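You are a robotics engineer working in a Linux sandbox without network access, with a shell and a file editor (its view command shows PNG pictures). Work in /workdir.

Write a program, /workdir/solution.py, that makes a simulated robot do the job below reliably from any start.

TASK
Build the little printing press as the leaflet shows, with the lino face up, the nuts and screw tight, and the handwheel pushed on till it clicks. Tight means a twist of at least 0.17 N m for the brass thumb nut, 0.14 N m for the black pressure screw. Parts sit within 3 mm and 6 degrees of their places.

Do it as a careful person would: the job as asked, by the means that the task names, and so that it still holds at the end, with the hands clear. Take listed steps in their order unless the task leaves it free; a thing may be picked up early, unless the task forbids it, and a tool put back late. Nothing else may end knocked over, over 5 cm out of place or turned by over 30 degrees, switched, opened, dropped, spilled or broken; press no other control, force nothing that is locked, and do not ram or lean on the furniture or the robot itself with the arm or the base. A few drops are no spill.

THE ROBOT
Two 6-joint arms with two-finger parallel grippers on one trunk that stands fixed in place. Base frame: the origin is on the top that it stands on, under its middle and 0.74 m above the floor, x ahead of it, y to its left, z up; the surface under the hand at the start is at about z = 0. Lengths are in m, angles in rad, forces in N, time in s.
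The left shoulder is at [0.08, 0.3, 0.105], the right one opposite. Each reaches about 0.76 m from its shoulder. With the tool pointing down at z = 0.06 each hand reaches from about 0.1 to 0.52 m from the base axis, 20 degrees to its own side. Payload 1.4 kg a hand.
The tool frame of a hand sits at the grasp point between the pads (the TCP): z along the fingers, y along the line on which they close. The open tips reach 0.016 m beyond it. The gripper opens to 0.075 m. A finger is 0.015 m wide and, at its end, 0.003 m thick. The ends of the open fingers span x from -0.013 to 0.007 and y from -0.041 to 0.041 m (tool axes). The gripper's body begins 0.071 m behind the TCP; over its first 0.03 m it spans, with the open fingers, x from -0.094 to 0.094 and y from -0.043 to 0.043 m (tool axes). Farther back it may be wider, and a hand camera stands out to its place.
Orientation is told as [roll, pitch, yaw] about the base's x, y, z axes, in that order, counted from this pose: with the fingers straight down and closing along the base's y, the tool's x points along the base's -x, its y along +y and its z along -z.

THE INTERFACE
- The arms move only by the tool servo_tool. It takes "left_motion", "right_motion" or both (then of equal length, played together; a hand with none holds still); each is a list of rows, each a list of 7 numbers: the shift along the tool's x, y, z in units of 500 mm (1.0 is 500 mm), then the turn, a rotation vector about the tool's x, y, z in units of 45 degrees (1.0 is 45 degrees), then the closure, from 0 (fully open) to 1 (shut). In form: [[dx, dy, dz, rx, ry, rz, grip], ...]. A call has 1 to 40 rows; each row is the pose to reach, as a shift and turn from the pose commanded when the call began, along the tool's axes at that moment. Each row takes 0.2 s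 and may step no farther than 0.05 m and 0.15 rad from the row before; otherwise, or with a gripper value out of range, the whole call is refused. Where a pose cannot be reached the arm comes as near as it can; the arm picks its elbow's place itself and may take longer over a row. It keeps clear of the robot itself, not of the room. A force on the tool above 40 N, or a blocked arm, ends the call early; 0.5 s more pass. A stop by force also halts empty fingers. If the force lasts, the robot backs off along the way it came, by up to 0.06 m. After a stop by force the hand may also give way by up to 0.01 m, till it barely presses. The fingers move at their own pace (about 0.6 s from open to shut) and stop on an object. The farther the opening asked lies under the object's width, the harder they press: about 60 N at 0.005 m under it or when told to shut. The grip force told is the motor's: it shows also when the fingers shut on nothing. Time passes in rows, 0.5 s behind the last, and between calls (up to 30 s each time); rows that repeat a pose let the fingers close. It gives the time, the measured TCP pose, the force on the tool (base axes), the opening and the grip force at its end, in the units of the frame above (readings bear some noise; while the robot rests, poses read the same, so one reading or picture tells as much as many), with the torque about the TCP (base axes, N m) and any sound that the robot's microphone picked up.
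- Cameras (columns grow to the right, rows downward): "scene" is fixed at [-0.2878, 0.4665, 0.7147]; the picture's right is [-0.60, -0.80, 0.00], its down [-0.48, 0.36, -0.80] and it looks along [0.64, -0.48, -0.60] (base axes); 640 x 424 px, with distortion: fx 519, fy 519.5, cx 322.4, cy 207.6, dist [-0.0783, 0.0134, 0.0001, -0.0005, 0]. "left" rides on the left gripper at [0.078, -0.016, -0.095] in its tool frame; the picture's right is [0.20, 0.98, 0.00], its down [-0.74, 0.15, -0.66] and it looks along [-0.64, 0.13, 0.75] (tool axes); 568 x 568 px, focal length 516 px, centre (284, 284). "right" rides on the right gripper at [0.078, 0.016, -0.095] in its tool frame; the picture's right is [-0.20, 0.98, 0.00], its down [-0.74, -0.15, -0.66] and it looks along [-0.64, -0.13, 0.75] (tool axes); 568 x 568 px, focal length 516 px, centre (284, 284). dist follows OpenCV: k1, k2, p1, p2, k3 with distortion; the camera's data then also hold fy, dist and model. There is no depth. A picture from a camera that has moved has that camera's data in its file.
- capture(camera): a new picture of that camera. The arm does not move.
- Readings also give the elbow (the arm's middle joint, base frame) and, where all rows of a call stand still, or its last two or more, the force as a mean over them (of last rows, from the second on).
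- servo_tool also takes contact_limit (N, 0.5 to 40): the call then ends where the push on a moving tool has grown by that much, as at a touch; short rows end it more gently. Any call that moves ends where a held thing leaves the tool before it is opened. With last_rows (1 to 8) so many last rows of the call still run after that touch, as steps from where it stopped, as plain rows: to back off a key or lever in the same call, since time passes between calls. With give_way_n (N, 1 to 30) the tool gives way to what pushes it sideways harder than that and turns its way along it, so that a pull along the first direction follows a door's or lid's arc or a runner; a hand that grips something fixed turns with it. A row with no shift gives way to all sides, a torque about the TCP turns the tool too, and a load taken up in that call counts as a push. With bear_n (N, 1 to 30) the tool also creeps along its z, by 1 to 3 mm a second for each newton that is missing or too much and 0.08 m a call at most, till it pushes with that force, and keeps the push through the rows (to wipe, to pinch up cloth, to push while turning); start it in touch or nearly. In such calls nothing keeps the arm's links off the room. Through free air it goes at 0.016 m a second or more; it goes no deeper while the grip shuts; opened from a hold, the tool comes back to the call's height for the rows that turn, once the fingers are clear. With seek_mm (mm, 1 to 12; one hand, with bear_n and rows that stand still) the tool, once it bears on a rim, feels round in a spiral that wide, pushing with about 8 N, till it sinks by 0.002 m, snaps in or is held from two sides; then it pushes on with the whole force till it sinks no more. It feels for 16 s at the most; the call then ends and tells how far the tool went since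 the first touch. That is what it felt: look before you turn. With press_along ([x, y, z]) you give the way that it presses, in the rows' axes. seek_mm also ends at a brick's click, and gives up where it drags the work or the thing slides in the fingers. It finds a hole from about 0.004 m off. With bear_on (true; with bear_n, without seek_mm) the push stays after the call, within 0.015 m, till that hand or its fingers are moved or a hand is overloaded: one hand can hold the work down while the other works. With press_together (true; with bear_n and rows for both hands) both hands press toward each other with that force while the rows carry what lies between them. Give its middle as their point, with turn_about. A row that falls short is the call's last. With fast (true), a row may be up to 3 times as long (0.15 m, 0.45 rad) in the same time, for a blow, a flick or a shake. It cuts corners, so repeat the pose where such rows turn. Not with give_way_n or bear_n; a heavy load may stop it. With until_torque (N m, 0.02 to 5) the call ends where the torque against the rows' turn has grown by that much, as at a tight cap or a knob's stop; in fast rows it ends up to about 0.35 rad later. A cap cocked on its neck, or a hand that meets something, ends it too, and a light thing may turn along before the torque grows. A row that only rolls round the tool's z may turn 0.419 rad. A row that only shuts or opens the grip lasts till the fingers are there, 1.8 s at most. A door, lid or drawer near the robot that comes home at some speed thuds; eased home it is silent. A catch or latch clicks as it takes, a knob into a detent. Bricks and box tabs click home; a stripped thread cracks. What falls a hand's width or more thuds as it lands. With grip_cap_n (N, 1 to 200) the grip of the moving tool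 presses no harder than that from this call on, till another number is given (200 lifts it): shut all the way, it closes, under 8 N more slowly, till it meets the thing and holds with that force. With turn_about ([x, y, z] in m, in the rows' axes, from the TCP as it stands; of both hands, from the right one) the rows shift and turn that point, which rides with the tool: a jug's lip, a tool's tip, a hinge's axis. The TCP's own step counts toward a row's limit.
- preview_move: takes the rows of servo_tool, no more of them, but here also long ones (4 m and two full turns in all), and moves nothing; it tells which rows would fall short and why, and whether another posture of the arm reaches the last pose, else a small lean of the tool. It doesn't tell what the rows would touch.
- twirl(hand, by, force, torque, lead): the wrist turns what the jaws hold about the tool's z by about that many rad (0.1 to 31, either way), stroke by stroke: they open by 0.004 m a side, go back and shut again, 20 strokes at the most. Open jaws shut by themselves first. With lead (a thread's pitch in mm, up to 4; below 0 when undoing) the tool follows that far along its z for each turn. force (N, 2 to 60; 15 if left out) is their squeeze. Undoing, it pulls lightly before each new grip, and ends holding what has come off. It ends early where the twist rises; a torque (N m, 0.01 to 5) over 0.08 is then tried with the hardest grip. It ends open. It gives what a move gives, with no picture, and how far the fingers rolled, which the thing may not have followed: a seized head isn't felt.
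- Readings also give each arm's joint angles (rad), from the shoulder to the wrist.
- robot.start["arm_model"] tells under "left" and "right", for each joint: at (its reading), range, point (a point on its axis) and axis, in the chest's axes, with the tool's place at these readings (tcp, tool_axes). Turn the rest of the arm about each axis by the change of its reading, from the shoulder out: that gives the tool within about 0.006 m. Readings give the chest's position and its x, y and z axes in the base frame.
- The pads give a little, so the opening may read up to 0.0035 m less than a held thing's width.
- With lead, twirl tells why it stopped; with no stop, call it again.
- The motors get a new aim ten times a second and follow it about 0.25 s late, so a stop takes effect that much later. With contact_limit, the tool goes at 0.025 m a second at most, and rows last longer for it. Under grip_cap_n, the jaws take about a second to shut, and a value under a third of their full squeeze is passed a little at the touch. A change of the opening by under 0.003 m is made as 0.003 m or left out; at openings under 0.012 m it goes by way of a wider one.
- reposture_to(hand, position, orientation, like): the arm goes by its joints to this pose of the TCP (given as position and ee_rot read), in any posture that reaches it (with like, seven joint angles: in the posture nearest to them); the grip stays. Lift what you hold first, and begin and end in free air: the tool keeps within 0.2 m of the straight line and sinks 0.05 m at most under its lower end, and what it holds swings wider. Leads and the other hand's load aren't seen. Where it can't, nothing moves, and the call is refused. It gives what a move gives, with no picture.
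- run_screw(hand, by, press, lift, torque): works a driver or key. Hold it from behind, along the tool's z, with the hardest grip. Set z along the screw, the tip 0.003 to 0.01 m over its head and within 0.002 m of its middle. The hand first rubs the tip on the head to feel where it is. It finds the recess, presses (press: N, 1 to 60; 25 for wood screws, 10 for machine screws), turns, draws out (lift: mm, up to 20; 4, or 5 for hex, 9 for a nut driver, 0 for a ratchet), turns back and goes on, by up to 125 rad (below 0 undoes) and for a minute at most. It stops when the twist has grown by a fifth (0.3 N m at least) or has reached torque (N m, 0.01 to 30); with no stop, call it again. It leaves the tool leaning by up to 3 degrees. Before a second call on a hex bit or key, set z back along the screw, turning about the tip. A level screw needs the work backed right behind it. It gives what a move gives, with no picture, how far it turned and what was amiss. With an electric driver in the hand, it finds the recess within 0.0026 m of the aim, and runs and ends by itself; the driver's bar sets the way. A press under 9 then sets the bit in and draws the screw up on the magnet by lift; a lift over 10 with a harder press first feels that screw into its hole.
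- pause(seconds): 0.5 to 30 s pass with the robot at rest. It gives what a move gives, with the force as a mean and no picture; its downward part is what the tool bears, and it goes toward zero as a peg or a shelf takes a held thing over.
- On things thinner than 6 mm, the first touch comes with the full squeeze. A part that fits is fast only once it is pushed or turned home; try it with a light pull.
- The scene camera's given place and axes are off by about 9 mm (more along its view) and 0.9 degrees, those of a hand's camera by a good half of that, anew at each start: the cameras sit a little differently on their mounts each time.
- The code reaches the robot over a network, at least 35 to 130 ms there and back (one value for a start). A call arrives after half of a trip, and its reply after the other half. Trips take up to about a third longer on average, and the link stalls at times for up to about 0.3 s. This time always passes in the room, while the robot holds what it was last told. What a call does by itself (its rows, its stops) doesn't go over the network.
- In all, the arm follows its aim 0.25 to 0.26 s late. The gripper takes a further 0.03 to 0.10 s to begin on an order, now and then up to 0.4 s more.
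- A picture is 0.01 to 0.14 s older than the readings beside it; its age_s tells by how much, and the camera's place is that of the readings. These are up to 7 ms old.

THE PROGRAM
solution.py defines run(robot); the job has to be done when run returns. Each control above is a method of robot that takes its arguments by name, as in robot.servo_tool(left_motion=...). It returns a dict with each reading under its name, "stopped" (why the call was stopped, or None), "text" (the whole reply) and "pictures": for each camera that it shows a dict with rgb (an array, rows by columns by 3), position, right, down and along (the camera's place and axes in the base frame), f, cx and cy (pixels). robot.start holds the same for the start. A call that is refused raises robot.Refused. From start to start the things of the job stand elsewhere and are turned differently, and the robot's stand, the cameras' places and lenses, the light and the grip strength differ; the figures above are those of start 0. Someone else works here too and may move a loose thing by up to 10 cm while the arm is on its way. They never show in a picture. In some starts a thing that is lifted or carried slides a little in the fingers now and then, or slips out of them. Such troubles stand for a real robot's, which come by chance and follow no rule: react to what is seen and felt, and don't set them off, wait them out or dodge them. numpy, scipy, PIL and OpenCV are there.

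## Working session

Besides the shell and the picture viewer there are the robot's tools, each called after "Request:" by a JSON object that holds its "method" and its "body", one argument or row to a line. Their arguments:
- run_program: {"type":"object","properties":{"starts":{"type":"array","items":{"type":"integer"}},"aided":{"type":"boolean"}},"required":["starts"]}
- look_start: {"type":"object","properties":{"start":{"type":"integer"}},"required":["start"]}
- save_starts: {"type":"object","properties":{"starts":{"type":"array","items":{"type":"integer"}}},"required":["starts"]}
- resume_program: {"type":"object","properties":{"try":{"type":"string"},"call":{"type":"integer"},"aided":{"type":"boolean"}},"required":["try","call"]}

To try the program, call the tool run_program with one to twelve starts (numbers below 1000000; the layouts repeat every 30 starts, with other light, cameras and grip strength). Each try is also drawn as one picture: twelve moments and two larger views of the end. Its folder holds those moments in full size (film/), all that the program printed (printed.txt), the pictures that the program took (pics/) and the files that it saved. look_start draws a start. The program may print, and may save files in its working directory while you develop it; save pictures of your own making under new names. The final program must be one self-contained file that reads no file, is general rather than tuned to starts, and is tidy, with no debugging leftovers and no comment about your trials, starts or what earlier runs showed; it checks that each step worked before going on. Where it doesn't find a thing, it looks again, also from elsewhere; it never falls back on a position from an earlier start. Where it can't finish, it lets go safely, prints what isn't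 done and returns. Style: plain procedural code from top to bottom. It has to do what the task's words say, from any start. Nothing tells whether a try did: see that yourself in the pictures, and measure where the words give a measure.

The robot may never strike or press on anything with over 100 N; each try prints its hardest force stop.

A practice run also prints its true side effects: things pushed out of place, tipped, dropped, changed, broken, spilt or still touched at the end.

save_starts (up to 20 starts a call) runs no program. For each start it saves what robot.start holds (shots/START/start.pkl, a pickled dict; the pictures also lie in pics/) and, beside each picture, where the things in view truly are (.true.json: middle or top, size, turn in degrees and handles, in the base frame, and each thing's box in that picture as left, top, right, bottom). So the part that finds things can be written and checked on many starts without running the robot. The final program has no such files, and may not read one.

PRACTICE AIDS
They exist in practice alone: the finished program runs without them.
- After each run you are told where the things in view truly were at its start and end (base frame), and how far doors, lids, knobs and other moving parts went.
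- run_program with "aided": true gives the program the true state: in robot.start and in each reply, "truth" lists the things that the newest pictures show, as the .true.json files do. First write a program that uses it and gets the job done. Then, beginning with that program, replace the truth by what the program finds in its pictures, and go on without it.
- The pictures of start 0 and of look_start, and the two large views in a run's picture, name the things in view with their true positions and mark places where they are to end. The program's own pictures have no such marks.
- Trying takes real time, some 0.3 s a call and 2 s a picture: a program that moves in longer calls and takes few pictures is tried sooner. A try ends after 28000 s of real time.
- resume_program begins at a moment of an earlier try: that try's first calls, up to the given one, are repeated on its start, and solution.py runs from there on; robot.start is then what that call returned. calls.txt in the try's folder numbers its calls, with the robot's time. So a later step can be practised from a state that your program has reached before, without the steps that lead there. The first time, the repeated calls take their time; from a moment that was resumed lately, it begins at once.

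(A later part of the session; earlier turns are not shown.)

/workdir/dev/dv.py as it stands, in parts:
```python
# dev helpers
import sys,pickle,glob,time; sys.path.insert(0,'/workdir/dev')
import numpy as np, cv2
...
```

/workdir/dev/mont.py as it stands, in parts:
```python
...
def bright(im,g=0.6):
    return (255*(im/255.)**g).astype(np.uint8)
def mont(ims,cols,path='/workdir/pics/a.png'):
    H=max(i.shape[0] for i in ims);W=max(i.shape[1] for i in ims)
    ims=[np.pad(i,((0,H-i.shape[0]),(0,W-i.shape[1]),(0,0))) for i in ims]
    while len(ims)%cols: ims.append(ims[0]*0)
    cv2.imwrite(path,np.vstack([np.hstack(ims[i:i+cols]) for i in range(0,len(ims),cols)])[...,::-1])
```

```bash
cd /workdir; cat src/k_job.py src/z_run.py; cat src/b_shapes.py
```

```text
# ---------------------------------------------------------------- the job

def empty_hands():
    for arm in world.arms:
        if arm.held:
            put_down(arm, table_poses(arm.held))


def settle(part, step):
    """Brings a part that was set in all the way home."""
    tight = not step.twist
    for attempt in range(6):
        if check_place(part, step, step.seat if attempt else step.entry) and tight and (attempt or step.direct):
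            return
        shift, turn = offset_from(part, base_pose(step) @ step.seat)
        beside_recess = step.name == "lino" and abs(shift[1]) > 2.1 * MM
        if beside_recess or length(turn) > 0.3 or length(shift[:2]) > (4 * MM if step.twist else 25 * MM):
            break
        if step.twist:
            tight = screw_down(part, step)
        elif not manages(push_home, part, step) and attempt:
            break
    part.state, part.credit = "loose", 2
    raise Trouble("the %s does not sit in its place" % step.name)


def fit_part(step):
    """Does one step of the leaflet."""
    part = None
    for attempt in range(14):
        try:
            empty_hands()
            if attempt == 4:
                find_leaflet()
            if not part or part.state != "set":
                part = find(world.kinds[step.name])
                arm, grasp, downs = plan(part, step, 2.5 + attempt)
                pick(arm, part, grasp)
                if downs:
                    put_down(arm, downs)
                    continue
                set_in(arm, step)
            if step.name != "handwheel":
                settle(part, step)
            part.state, part.step = "fitted", step
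            return map_ground()
        except FAULTS as trouble:
            print(trouble)
    raise Trouble("the %s could not be fitted" % step.name)


def keep_bed_home(leeway):
    """Pushes the bed back where later work has slid it along. Tells whether it is within leeway of its place."""
    bed, lino = fitted("bed"), fitted("lino")
    for attempt in range(4):
        before = bed.pose
        try:
            if attempt:
                push_home(bed, bed.step)
            if check_place(bed, bed.step, bed.step.seat) and abs(offset_from(bed, base_pose(bed.step) @ bed.step.seat)[0][0]) < leeway:
                return True
        except FAULTS as trouble:
            print(trouble)
        finally:
            lino.pose = bed.pose @ invert(before) @ lino.pose
    return False


def begin(robot):
    """Finds the press frame, and calibrates both arms with it."""
    world.robot, world.kinds, world.chance = robot, make_kinds(), np.random.default_rng(0)
    world.arms = [make_arm(robot.start, name) for name in ("left", "right")]
    world.fixtures, world.parts, world.failures, world.mistakes, world.margin = [], [], [], [], 0.035
    take(robot.start)
    for arm in world.arms:
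        arm.aim, arm.sample = arm.joints, make_view(robot.start["pictures"][arm.name], HERE)
        find_fingers(arm, [arm.sample])
    find_frame()
    for arm in world.arms:
        calibrate(arm)
    world.margin, world.unseen, world.looker = 0.012, promise(CELLS), None
    map_ground()


def clear_away():
    """Puts down what is still held, and draws both hands back."""
    manages(empty_hands)
    for arm in world.arms:
        manages(park, arm)


def run(robot):
    undone = ["fit the " + step.name for step in STEPS]
    try:
        begin(robot)
        survey()
        for step in STEPS:
            if step.name in ("rubber roller", "screw"):
                keep_bed_home(1.5 * MM)
            fit_part(step)
            undone.pop(0)
        if not keep_bed_home(2.2 * MM):
            undone.append("bring the bed back to its place")
    except FAULTS as trouble:
        print(trouble)
    clear_away()
    print("Not done: " + ", ".join(undone) if undone else "The press is built.")

# ---------------------------------------------------------------- the press and its parts
# Every part is drawn as it sits in the press: x along the bed, y along the rollers, z up.

STUDS = [np.array([-18.5, 41, 0]), np.array([18.5, -41, 0])]


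def frame_shape():
    post = np.vstack([stack(((10.6, 41.8), (35.2, 46.9), 11.7), ((11.6, 26), (35.2, 46.9), 121.9)),
                      box([10.6], (35.2, 46.9), [120])])
    legs = [box(xs, (18.9, 25.3), (11.7, 43.3)) for xs in ((20.2, 29.9), (69.5, 79))]
    guide = stack(((15, 26.2), (29.6, 35.2), 44.1), ((15, 26.2), (29.6, 35.2), 58.8), ((15, 26.2), (34, 35.2), 62.5))
    studs = [lathe([(2.95, 121.9), (2.95, 145.3), (2, 146.2)], origin=stud, sides=16) for stud in STUDS]
    return make_shape({
        "green": [box(both(85), both(55.9), (1.3, 11.7))] + mirrored([post] + legs, X, Y)
        + mirrored([box(both(10.6), (35.2, 46.9), (11.7, 21.6))], Y),
        "steel": mirrored([box((16.9, 82.1), (18, 26.2), (43.3, 50))], X, Y) + studs,
        "bronze": mirrored([guide], X, Y)}, step=3)


def board_shape():
    """The parts board with its wooden rests, in the frame's axes."""
    rests = mirrored([box((-80, 40), (371, 380), (0, 15))], Y)
    rests += [wall + (91, 165, 0) for wall in mirrored([box((7, 11), both(11), (0, 23.3))], X) + mirrored([box(both(7), (7, 11), (0, 23.3))], Y)]
    rests += [box((48.5, 92), (y - 4, y + 4), (0, 9.5)) for y in (-167, -223)]
    for (x, half), y in itertools.product(((-30, 16), (-120, 11)), (-154, -236)):
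        rests += [box((x - half, x + half), (y - 4, y + 4), (0, 10))]
        rests += [box((x + side * half, x + side * (half - 5.2)), (y - 4, y + 4), (10, 20.4)) for side in (-1, 1)]
    rests += [box((-82, -26), ys, (0, 11)) for ys in ((-305, -299.5), (-325, -319))]
    rests += [box(xs, (-319, -305), (0, 11)) for xs in ((-82, -77), (-31, -26))]
    rests += [box((-40, 60), (276, 324), (0, 9.5)), box((-10, 50), (155, 175), (0, 9.5))]
    return make_shape({"grey": [box((-170, 130), both(380), (-6, 0))], "wood": rests}, step=5)


def leaflet_shape():
    return make_shape({"steel": [stack(((159, 163), both(210), -6), ((293, 297), both(210), 259))]}, step=5)


def surroundings_shape(leaflet=(-200, 340)):
    """Room to keep out of, in the frame's axes: the leaflet between two ys, the wall and the goods beside the board."""
    return make_shape({"grey": [stack(((153, 400), leaflet, -6), ((275, 400), leaflet, 270)),
                                box((350, 400), both(800), (-6, 700)), box((200, 400), (-800, -372), (-6, 26)),
                                box((-200, 50), (-800, -437), (-6, 40)), box((120, 400), (610, 800), (-6, 60)),
                                box((250, 400), (560, 800), (-6, 60))]}, step=15)


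def bearing_shape():
    foot = stack((both(8.55), both(9), 0), (both(10.06), both(9), 2.5), (both(10.06), both(9), 9.1))
    prong = stack(((5.23, 10.06), both(9), 9.1), ((5.23, 10.06), both(9), 31), ((8, 10.06), both(9), 36))
    flange = stack(((10.06, 14), (7.7, 9), 2.5), ((10.06, 14), (6.25, 9), 5.5), ((10.06, 14), (6.25, 9), 36))
    return make_shape({"bronze": [foot] + mirrored([prong], X) + mirrored([flange], X, Y)}, step=1.5)


def block_shape():
    core = stack((both(8.3), both(4.9), 0), (both(10.06), both(6.25), 2.5), (both(10.06), both(6.25), 16))
    cheek = stack((both(14), (7.7, 9), 5), (both(14), (6.25, 9), 8), (both(14), (6.25, 9), 16))
    return make_shape({"black": [core] + mirrored([cheek], Y)}, step=1.5)


def steel_roller_shape():
    return make_shape({"steel": [lathe([(13, -29), (14, -28), (14, 28), (13, 29)], Y),
                                 lathe([(4, -78), (5, -77), (5, 49), (4, 50)], Y, sides=20)]})


def rubber_roller_shape():
    return make_shape({"black": [lathe([(13.85, -34.5), (13.85, 34.5)], Y)], "steel": [lathe([(10, -47), (10, 47)], Y)]})


def bed_shape():
    rim = mirrored([box((27.8, 75), both(28.75), (5, 10))], X) + mirrored([box(both(27.8), (22.2, 28.75), (5, 10))], Y)
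    return make_shape({"steel": [box(both(75), both(28.75), (0.3, 5))] + rim}, step=2.5)


def lino_shape():
    return make_shape({"wood": [box(both(27), both(21.8), (0.7, 10.5))], "print": [box(both(27), both(21.8), (10.5, 12.8))]})


def yoke_shape():
    return make_shape({"steel": [box(both(14), both(34), (0.2, 9.9))] + mirrored([box(both(8.9), (34, 47), (0.2, 9.9))], Y)})


def bridge_shape():
    holes = [((0, 0, 14), 3.6, Z)] + [(stud + z * Z, 3.2, way * Z) for stud in STUDS for z, way in ((9.9, 1), (0, -1))]
    return make_shape({"green": [box(both(26), both(53), (0, 9.9))], "brass": [lathe([(9.1, 9.9), (9.1, 14)], sides=24)]}, holes)


def nut_shape():
    return make_shape({"brass": [lathe([(7.2, 3), (10.95, 4), (10.95, 13.15), (10.2, 14)]), lathe([(7.2, 0), (7.2, 3)], sides=24)]},
                      [((0, 0, 14), 2.7, Z), ((0, 0, 0), 2.7, -Z)], step=1.5)


def screw_shape():
    return make_shape({"black": [lathe([(4, 34), (14.75, 35.8), (14.75, 46.5), (8, 48)])],
                       "steel": [lathe([(2.6, 0), (3.9, 1.6), (3.9, 34)], sides=20)]}, step=1.5, rough=0.7)


def wheel_shape():
    disc = lathe([(26, 0), (28, -2), (28, -12), (26, -14)], Y, sides=40)
    return make_shape({"red": [disc]}, [((0, 0, 0), 4.9, Y), ((0, -14, 0), 20.4, -Y), ((0, -14, 0), 9.1, -Y)], rough=0.7)


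def along(axis, places, start=(0, 0, 0)):
    return [np.add(start, place * axis) for place in places]


def make_kind(name, shape, tint, ups, grips, axis=Z, folds=2, weight=0.5):
    """ups: the ways up that it can rest. grips: (closing axis, width, middles). It looks the same folds times round axis."""
    return Record(name=name, shape=shape, tint=tint, ups=ups, grips=grips, axis=axis, round=folds > 2, weight=weight, grasps=None,
                  twins=np.array([rigid(axis * 2 * PI * k / folds) for k in range(folds)]))


def make_kinds():
    kinds = [
        make_kind("bed", bed_shape(), "steel", [Z], [(Y, 58, along(X, (0, 25, 40, 46, 52, 60), 7 * Z))], weight=3),
        make_kind("bridge", bridge_shape(), "green", [Z, -Z], [(X, 52, box([0], (0, 12, 24), (5, 9)))], weight=2),
        make_kind("steel roller", steel_roller_shape(), "steel", [Z], [(X, 28, along(Y, range(-24, 25, 6)))], Y, 24, 5),
        make_kind("rubber roller", rubber_roller_shape(), "black", [Z], [(X, 28, along(Y, (-16, -8, 0, 8, 16)))], Y, 24, 2),
        make_kind("yoke", yoke_shape(), "steel", [Z], [(X, 28, along(Y, (0, 10, 20), 6 * Z))], weight=2),
        make_kind("handwheel", wheel_shape(), "red", [Z, Y, -Y],
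                  [(X, 56, [(0, -7, 0)]), (Y, 14, [(0, -7, 20)]), (-Y, 14, [(0, -7, 20)])], Y, 24),
        make_kind("lino", lino_shape(), "print", [Z],
                  [(Y, 44, box((0, 10, 17, 22), [0], (9, 12, 15))), (X, 54, box([0], (0, 10), (9, 12)))], weight=0.2),
        make_kind("screw", screw_shape(), "black", [X, Z, -Z],
                  [(X, 30, along(Z, (40, 44))), (X, 8, along(Z, (18, 26))), (Z, 15, [(0, 12, 41)]), (-Z, 15, [(0, 12, 41)])], Z, 24),
        make_kind("bearing", bearing_shape(), "bronze", [Z, Y, X],
                  [(Y, 18, box((0, 7), [0], (8, 19, 29))), (X, 28, along(Z, (12, 20, 28)))]),
        make_kind("block", block_shape(), "black", [Z, Y, X, -Z], [(Y, 18, box((0, 6), [0], (9, 12))), (X, 28, along(Z, (9, 12)))]),
        make_kind("nut", nut_shape(), "brass", [Z, -Z, X, unit(X + Z)],
                  [(X, 22, along(Z, (8, 11))), (Z, 14, [(0, 0, 7)]), (-Z, 14, [(0, 0, 7)])], Z, 24, 0.2)]
    kinds = {kind.name: kind for kind in kinds}
    kinds["rubber roller"].twins = np.vstack([kinds["rubber roller"].twins, rigid(PI * Z) @ kinds["rubber roller"].twins])
    return kinds


def make_step(name, place, gates, rim, guided, drop, base=None, way=Z, narrow=X + Y, entry=HERE, twist=0, room=2):
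    """A step of the leaflet: a part's place in the frame, or on a base that is another part. The hand leaves it at entry.

    Heights are in mm out along way from there. The part is lined up at the gates. At the rim it meets a fit that is close
    along the narrow axes. From guided on it gets there alone, and the hand should bring it to within drop.
    A threaded part has to take twist N m. The hand keeps room mm from the press."""
    seat = moved(np.multiply(place, MM))
    return Record(name=name, seat=seat, entry=seat @ entry, direct=entry is HERE, gates=np.multiply(gates, MM), rim=rim * MM,
                  guided=guided * MM, drop=drop * MM, base=base, way=way, narrow=narrow, twist=twist, room=room)


STEPS = [
    *(make_step("bearing", (0, y, 21.6), (130, 103), 98, 75, 50) for y in (41, -41)),
    make_step("steel roller", (0, 0, 36.2), (130,), 0, 70, 55),
    make_step("bed", (-0.5, 0, 50.3), (102, 16), 12.5, 9, 7, narrow=Y),
    make_step("lino", (-0.5, 0, 55), (76, 9), 5, 3, 0, "bed", narrow=Y, entry=rigid(0.127 * Y, (-0.021, 0, 0.0035))),
    make_step("rubber roller", (0, 0, 82), (83, 56), 49, 35, 25),
    *(make_step("block", (0, y, 92), (60, 33), 26, 21, 18) for y in (41, -41)),
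    make_step("yoke", (0, 0, 108), (44, 17), 14, 11, 9),
    make_step("bridge", (0, 0, 122), (36, 27), 24, 12, 5),
    *(make_step("nut", stud + 131.9 * Z, (21, 11), 7.9, 4.4, 2, entry=moved(6.4 * MM * Z), twist=0.17) for stud in STUDS),
    make_step("screw", (0, 0, 117.9), (28, 13), 10, 5.5, 2, "bridge", entry=moved(8 * MM * Z), twist=0.14),
    make_step("handwheel", (0, -66, 36.2), (28, 15), 11, 6.5, 0, way=-Y, narrow=X + Z, room=10)]


# ---------------------------------------------------------------- the hand, in the tool's axes

def finger_solids(opening):
    cuts = [((-4.5, 6.4), (0, 2.7), 16), ((-13.5, 6.8), (0, 4.1), 6), ((-27.4, 7.8), (0, 6.6), -12.6),
            ((-42, 8.8), (0.9, 13.5), -32), ((-66, 13), (0.5, 19), -52)]
    solids = [stack(a, b) for a, b in zip(cuts, cuts[1:])] + [box((-93, 14), (0, 22), (-66, -52))]
    return mirrored([solid + Y * opening / 2 for solid in solids], Y)


@functools.cache
def fingers_shape(opening):
    return make_shape({"black": finger_solids(opening)}, step=1.5)


@functools.cache
def hand_shape(side, opening):
    """The whole hand at an opening in whole mm. side is 1 for the left one and -1 for the right."""
    camera = np.array([87, -18 * side, -105])
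    body = [box((-94, 8), both(44), (-84, -66)), box((-94, -70), both(18), (-110, -84)),
            lathe([(32, -84), (32, -196)], origin=(-44, 0, 0), sides=12),
            np.vstack([box(both(5), both(5), both(5)) + end for end in (camera, (-20, 0, -114))]),
            lathe([(12, -19), (20, -8), (20, 8), (12, 19)], origin=camera, sides=8)]
    return make_shape({"black": finger_solids(opening) + body}, step=4)


@functools.cache
def hand_points(side, width, opening):
    """Points all over a hand whose fingers move between two openings. Away from the tips it is less sure, and drawn wider."""
    shapes = [hand_shape(side, opening)] + [fingers_shape(size) for size in (width, (width + opening) // 2)]
    skins = [skin_samples(solid, ConvexHull(solid), 3.5 * MM)[:, :3] for solid in shapes[0].solids]
    points = np.vstack([shapes[0].hull_points] + skins)
    closing = np.vstack([shape.hull_points for shape in shapes[1:]])
    points = np.vstack([points[depth(shapes[0], points) > -MM], closing[closing[:, 2] > -0.01], closing[::3]])
    points[:, :2] *= 1 + np.clip(-1.5 * points[:, 2:], 0, 0.05)
    return points.astype(np.float32)
```

```bash
cd /workdir; wc -l runs/041_start292/calls.txt; head -5 runs/041_start292/calls.txt | cut -c1-200; ls runs/041_start292/pics | grep png | tr '\n' ' ' | cut -c1-5000; cat dev/mont.py; ls runs/041_start292/film
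```

```text
1125 runs/041_start292/calls.txt
1 3.0 s servo_tool
2 8.0 s servo_tool
3 8.1 s capture
4 14.8 s servo_tool
5 16.5 s servo_tool
000_left.png 000_right.png 000_scene.png 004_left.png 008_left.png 010_left.png 013_left.png 015_left.png 018_left.png 020_left.png 025_right.png 029_right.png 031_right.png 035_right.png 038_right.png 040_right.png 043_right.png 045_right.png 049_right.png 054_right.png 057_right.png 059_right.png 062_right.png 066_right.png 069_right.png 073_right.png 079_left.png 082_left.png 084_left.png 087_left.png 092_left.png 094_left.png 099_right.png 1005_right.png 1012_right.png 1019_right.png 101_right.png 1026_right.png 1033_right.png 1041_right.png 1048_right.png 1055_right.png 1062_right.png 1069_right.png 106_right.png 1076_right.png 1084_right.png 1091_right.png 1098_right.png 1105_right.png 1112_right.png 1119_right.png 1127_right.png 1130_right.png 1133_right.png 1135_right.png 113_left.png 1140_right.png 1145_left.png 1146_right.png 114_right.png 1150_left.png 1151_right.png 1155_left.png 1156_right.png 1158_left.png 1159_right.png 1161_left.png 1162_right.png 1169_left.png 116_left.png 1171_left.png 1173_left.png 117_right.png 1192_right.png 131_left.png 133_left.png 137_left.png 139_left.png 143_left.png 153_left.png 158_right.png 160_right.png 164_right.png 171_left.png 172_right.png 174_left.png 175_right.png 192_left.png 196_right.png 200_right.png 202_right.png 206_right.png 212_left.png 213_right.png 215_left.png 216_right.png 225_left.png 229_left.png 232_left.png 234_left.png 238_left.png 244_right.png 245_left.png 249_right.png 250_left.png 252_right.png 253_left.png 265_right.png 267_right.png 274_left.png 276_left.png 280_left.png 286_right.png 287_left.png 289_right.png 290_left.png 292_right.png 293_left.png 300_right.png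 305_right.png 307_right.png 309_right.png 316_left.png 320_left.png 323_left.png 325_left.png 327_left.png 330_right.png 332_right.png 334_right.png 337_right.png 339_right.png 341_right.png 343_right.png 345_right.png 347_right.png 349_right.png 356_right.png 359_right.png 362_right.png 364_right.png 368_right.png 373_left.png 374_right.png 376_left.png 377_right.png 388_left.png 392_right.png 395_right.png 397_right.png 399_right.png 404_right.png 406_right.png 410_left.png 412_left.png 416_left.png 423_right.png 424_left.png 426_right.png 427_left.png 436_right.png 441_left.png 446_right.png 448_right.png 450_right.png 457_left.png 461_right.png 466_left.png 468_left.png 473_right.png 475_right.png 479_right.png 485_left.png 486_right.png 491_left.png 492_right.png 494_left.png 495_right.png 499_left.png 500_right.png 509_left.png 514_right.png 519_left.png 521_left.png 524_left.png 526_left.png 530_left.png 535_right.png 536_left.png 538_right.png 539_left.png 546_right.png 550_right.png 553_right.png 555_right.png 559_right.png 564_left.png 565_right.png 567_left.png 568_right.png 578_left.png 581_right.png 584_right.png 586_right.png 590_right.png 596_left.png 597_right.png 601_left.png 602_right.png 610_left.png 615_right.png 618_right.png 625_right.png 632_right.png 640_right.png 647_right.png 654_right.png 662_right.png 669_right.png 676_right.png 683_right.png 691_right.png 698_right.png 705_right.png 712_right.png 720_right.png 727_right.png 734_right.png 741_right.png 748_right.png 757_right.png 759_right.png 762_right.png 764_right.png 768_right.png 774_left.png 775_right.png 779_left.png 780_right.png 791_left.png 797_right.png 800_right.png 807_right.png 814_right.png 821_right.png 828_right.png 836_right.png 843_right.png 850_right.png 857_right.png 865_right.png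 872_right.png 879_right.png 886_right.png 893_right.png 901_right.png 908_right.png 915_right.png 922_right.png 929_right.png 937_right.png 941_left.png 945_right.png 949_left.png 952_left.png 954_left.png 958_left.png 965_right.png 966_left.png 968_right.png 969_left.png 971_right.png 972_left.png 979_right.png 983_right.png 990_right.png 998_right.png 
import pickle,cv2,numpy as np,sys
def load(run):
    import glob
    return pickle.load(open(glob.glob(f'/workdir/runs/{int(run):03d}_*/data.pkl')[0],'rb'))
def bright(im,g=0.6):
    return (255*(im/255.)**g).astype(np.uint8)
def mont(ims,cols,path='/workdir/pics/a.png'):
    H=max(i.shape[0] for i in ims);W=max(i.shape[1] for i in ims)
    ims=[np.pad(i,((0,H-i.shape[0]),(0,W-i.shape[1]),(0,0))) for i in ims]
    while len(ims)%cols: ims.append(ims[0]*0)
    cv2.imwrite(path,np.vstack([np.hstack(ims[i:i+cols]) for i in range(0,len(ims),cols)])[...,::-1])
00_0s.png
01_62s.png
02_132s.png
03_241s.png
04_385s.png
05_605s.png
06_985s.png
07_1216s.png
08_1502s.png
09_1853s.png
10_2285s.png
11_2797s.png
```

View /workdir/runs/041_start292/film.png

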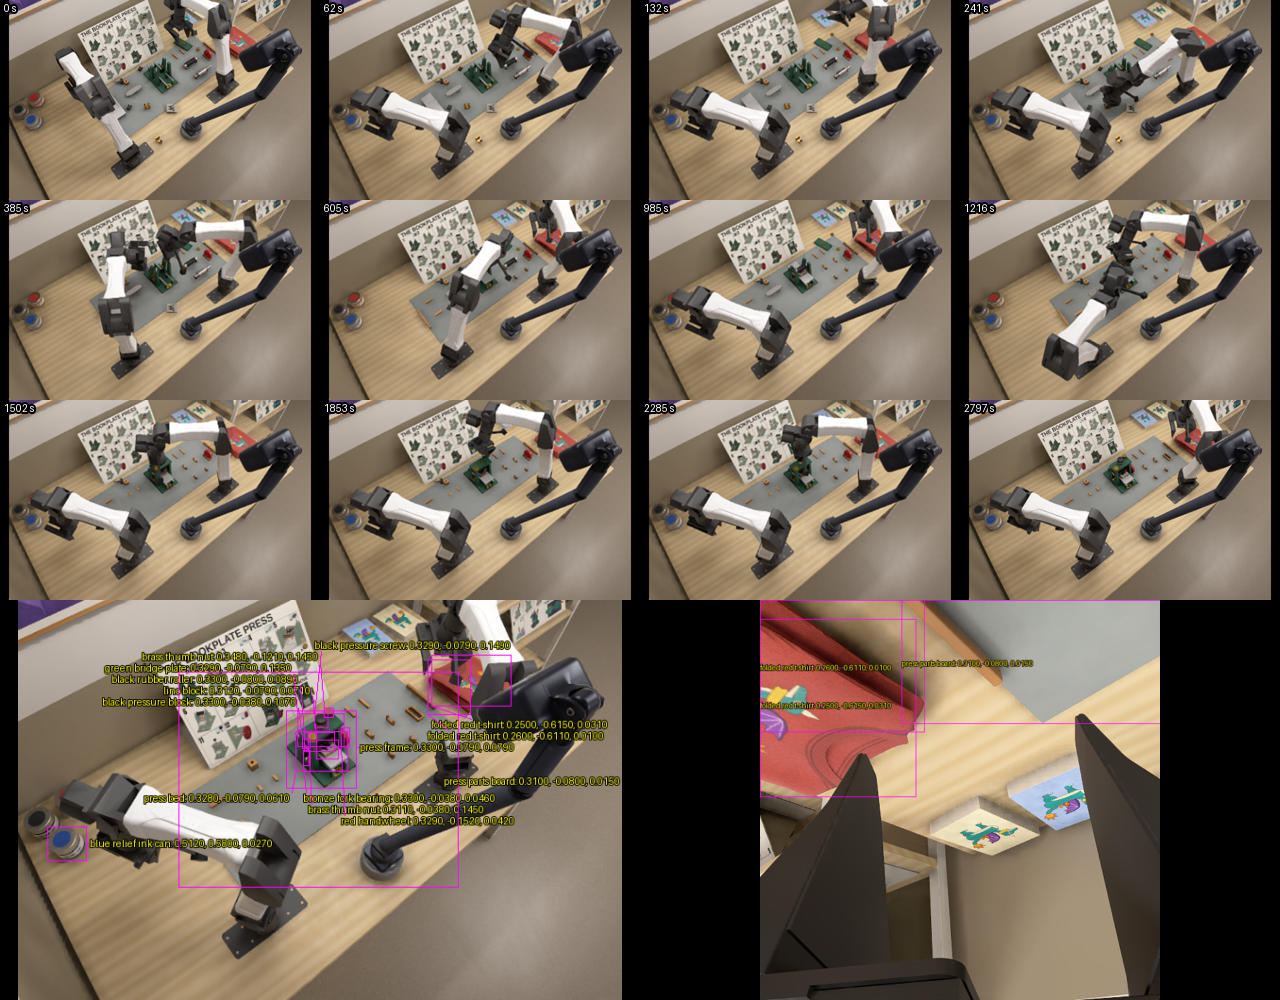

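```bash
cd /workdir; cat > dev/pm.py <<'E'
import sys,glob,cv2,numpy as np
sys.path.insert(0,'/workdir/dev')
from mont import *
run=sys.argv[1];cols=int(sys.argv[2]);size=int(sys.argv[3]);ims=[]
for n in sys.argv[4].split(','):
    f=glob.glob(f'/workdir/runs/{run}/pics/{int(n):03d}_*.png')[0]
    im=bright(cv2.imread(f)[...,::-1].copy(),0.8);im=cv2.resize(im,(size,size),interpolation=cv2.INTER_AREA)
    cv2.putText(im,f.split('/')[-1][:-4],(5,20),0,0.6,(255,0,0),2);ims.append(im)
mont(ims,cols)
E
python dev/pm.py 041_start292 4 400 286,287,292,293,300,305,307,309,316,320,323,325,327,330,332,334; sed -n 268,350p runs/041_start292/calls.txt | tr '\n' ';'
```

```text
268 655.4 s capture;269 661.2 s servo_tool;270 662.2 s servo_tool;271 664.4 s servo_tool;272 667.8 s servo_tool;273 669.2 s servo_tool;274 674.0 s servo_tool;275 674.1 s capture;276 675.9 s servo_tool;277 679.9 s servo_tool;278 679.9 s capture;279 682.4 s servo_tool;280 684.4 s servo_tool;281 684.5 s capture;282 689.3 s servo_tool;283 689.4 s capture;284 693.9 s servo_tool;285 693.9 s capture;286 695.9 s servo_tool;287 701.3 s servo_tool;288 701.4 s capture;289 705.6 s servo_tool;290 705.7 s capture;291 709.7 s servo_tool;292 709.8 s capture;293 713.8 s servo_tool;294 713.9 s capture;295 717.9 s servo_tool;296 718.0 s capture;297 722.0 s servo_tool;298 722.0 s capture;299 726.1 s servo_tool;300 726.1 s capture;301 730.2 s servo_tool;302 730.3 s capture;303 734.3 s servo_tool;304 734.4 s capture;305 738.6 s servo_tool;306 738.7 s capture;307 740.0 s servo_tool;308 742.1 s servo_tool;309 747.7 s servo_tool;310 748.7 s servo_tool;311 749.8 s servo_tool;312 751.2 s servo_tool;313 751.2 s capture;314 754.0 s servo_tool;315 754.1 s capture;316 761.0 s servo_tool;317 762.5 s servo_tool;318 762.5 s capture;319 766.8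 s servo_tool;320 766.8 s capture;321 772.1 s servo_tool;322 773.4 s servo_tool;323 775.0 s servo_tool;324 775.1 s capture;325 777.8 s servo_tool;326 781.6 s servo_tool;327 783.1 s servo_tool;328 787.2 s servo_tool;329 787.2 s capture;330 787.3 s capture;331 792.5 s servo_tool;332 792.5 s capture;333 792.6 s capture;334 797.4 s servo_tool;335 801.5 s servo_tool;336 805.3 s servo_tool;337 806.7 s servo_tool;338 808.0 s servo_tool;339 812.0 s servo_tool;340 812.8 s servo_tool;341 814.2 s servo_tool;342 816.5 s servo_tool;343 816.6 s capture;344 820.7 s servo_tool;345 822.9 s servo_tool;346 824.3 s servo_tool;347 824.4 s capture;348 826.4 s servo_tool;349 828.2 s servo_tool;350 828.2 s capture;
```

View /workdir/pics/a.png

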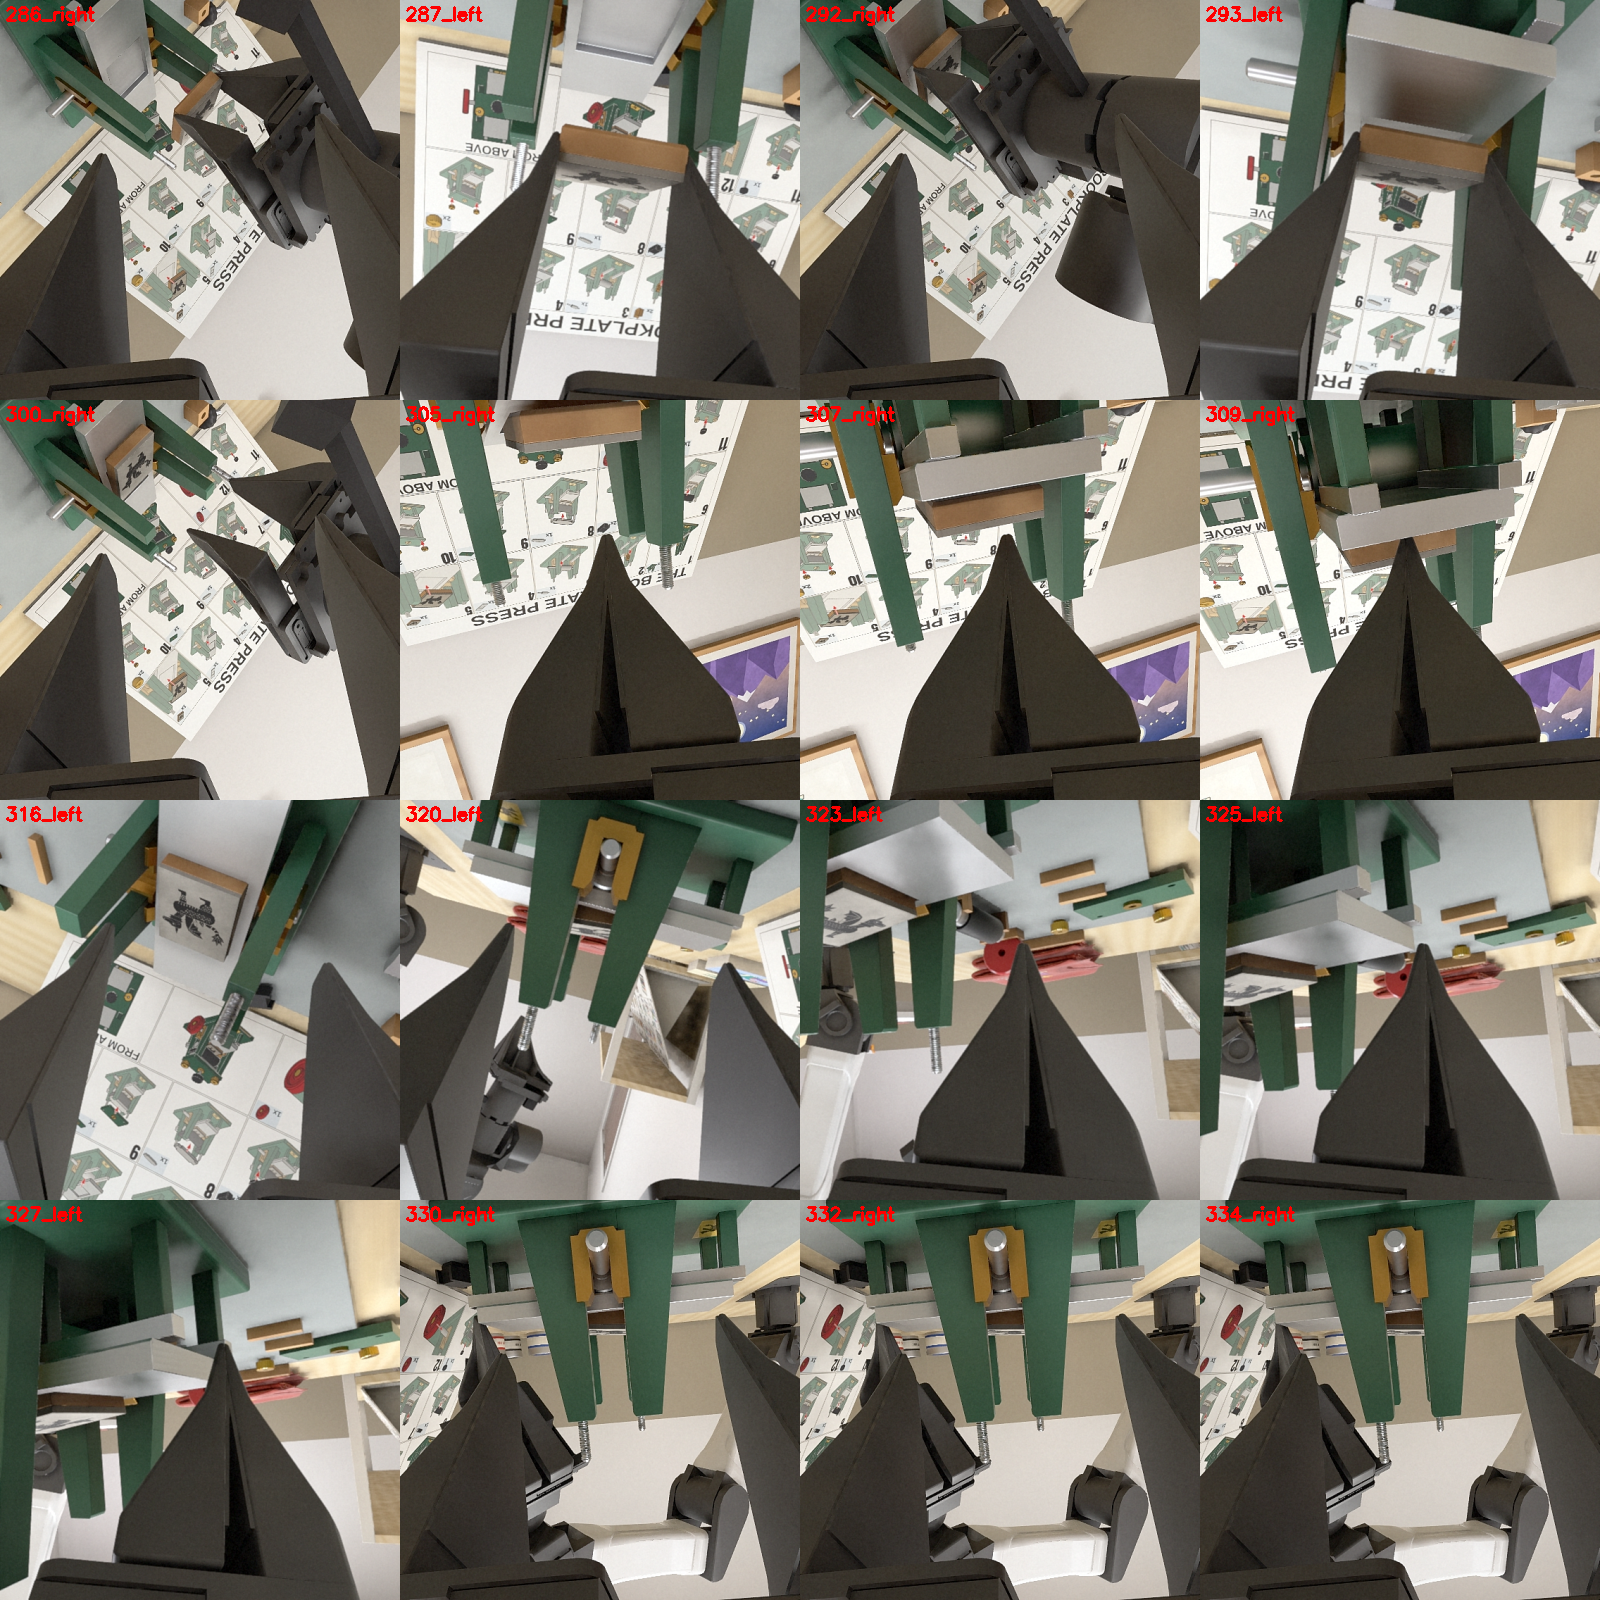

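```bash
cd /workdir; python - <<'E'
import sys,cv2,numpy as np
sys.path.insert(0,'dev')
from mont import *
P='runs/041_start292/pics/'
ims=[]
for n,(x,y,s) in [('300_right',(60,0,260)),('309_right',(130,60,300)),('316_left',(150,20,280)),('330_right',(170,60,240)),('349_right',(170,60,240)),('320_left',(160,60,240))]:
    im=bright(cv2.imread(P+n+'.png')[...,::-1].copy(),0.75)[y:y+s,x:x+s]
    im=cv2.resize(im,(540,540),interpolation=cv2.INTER_CUBIC)[::-1,::-1].copy()
    cv2.putText(im,n,(5,20),0,0.6,(255,0,0),2);ims.append(im)
mont(ims,3)
E
cat runs/041_start292/pics/309_right.json | head -c 900; sed -n 240,268p runs/041_start292/calls.txt | tr '\n' ';'
```

```text
{"position": [0.1512, -0.115, 0.0425], "right": [-0.2972, 0.9395, 0.1702], "down": [-0.2735, -0.2546, 0.9276], "along": [0.9149, 0.229, 0.3325], "f": 516.4, "cx": 284.0, "cy": 284.0, "age_s": 0.025}240 596.0 s servo_tool;241 596.1 s capture;242 601.5 s servo_tool;243 605.3 s servo_tool;244 606.4 s servo_tool;245 609.3 s servo_tool;246 609.4 s capture;247 609.5 s capture;248 615.1 s servo_tool;249 615.2 s capture;250 615.2 s capture;251 619.8 s servo_tool;252 619.8 s capture;253 619.9 s capture;254 624.5 s servo_tool;255 628.4 s servo_tool;256 632.2 s servo_tool;257 633.0 s servo_tool;258 634.3 s servo_tool;259 636.7 s servo_tool;260 636.8 s capture;261 641.9 s servo_tool;262 643.6 s servo_tool;263 646.3 s servo_tool;264 646.4 s capture;265 650.8 s servo_tool;266 650.8 s capture;267 655.3 s servo_tool;268 655.4 s capture;
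```

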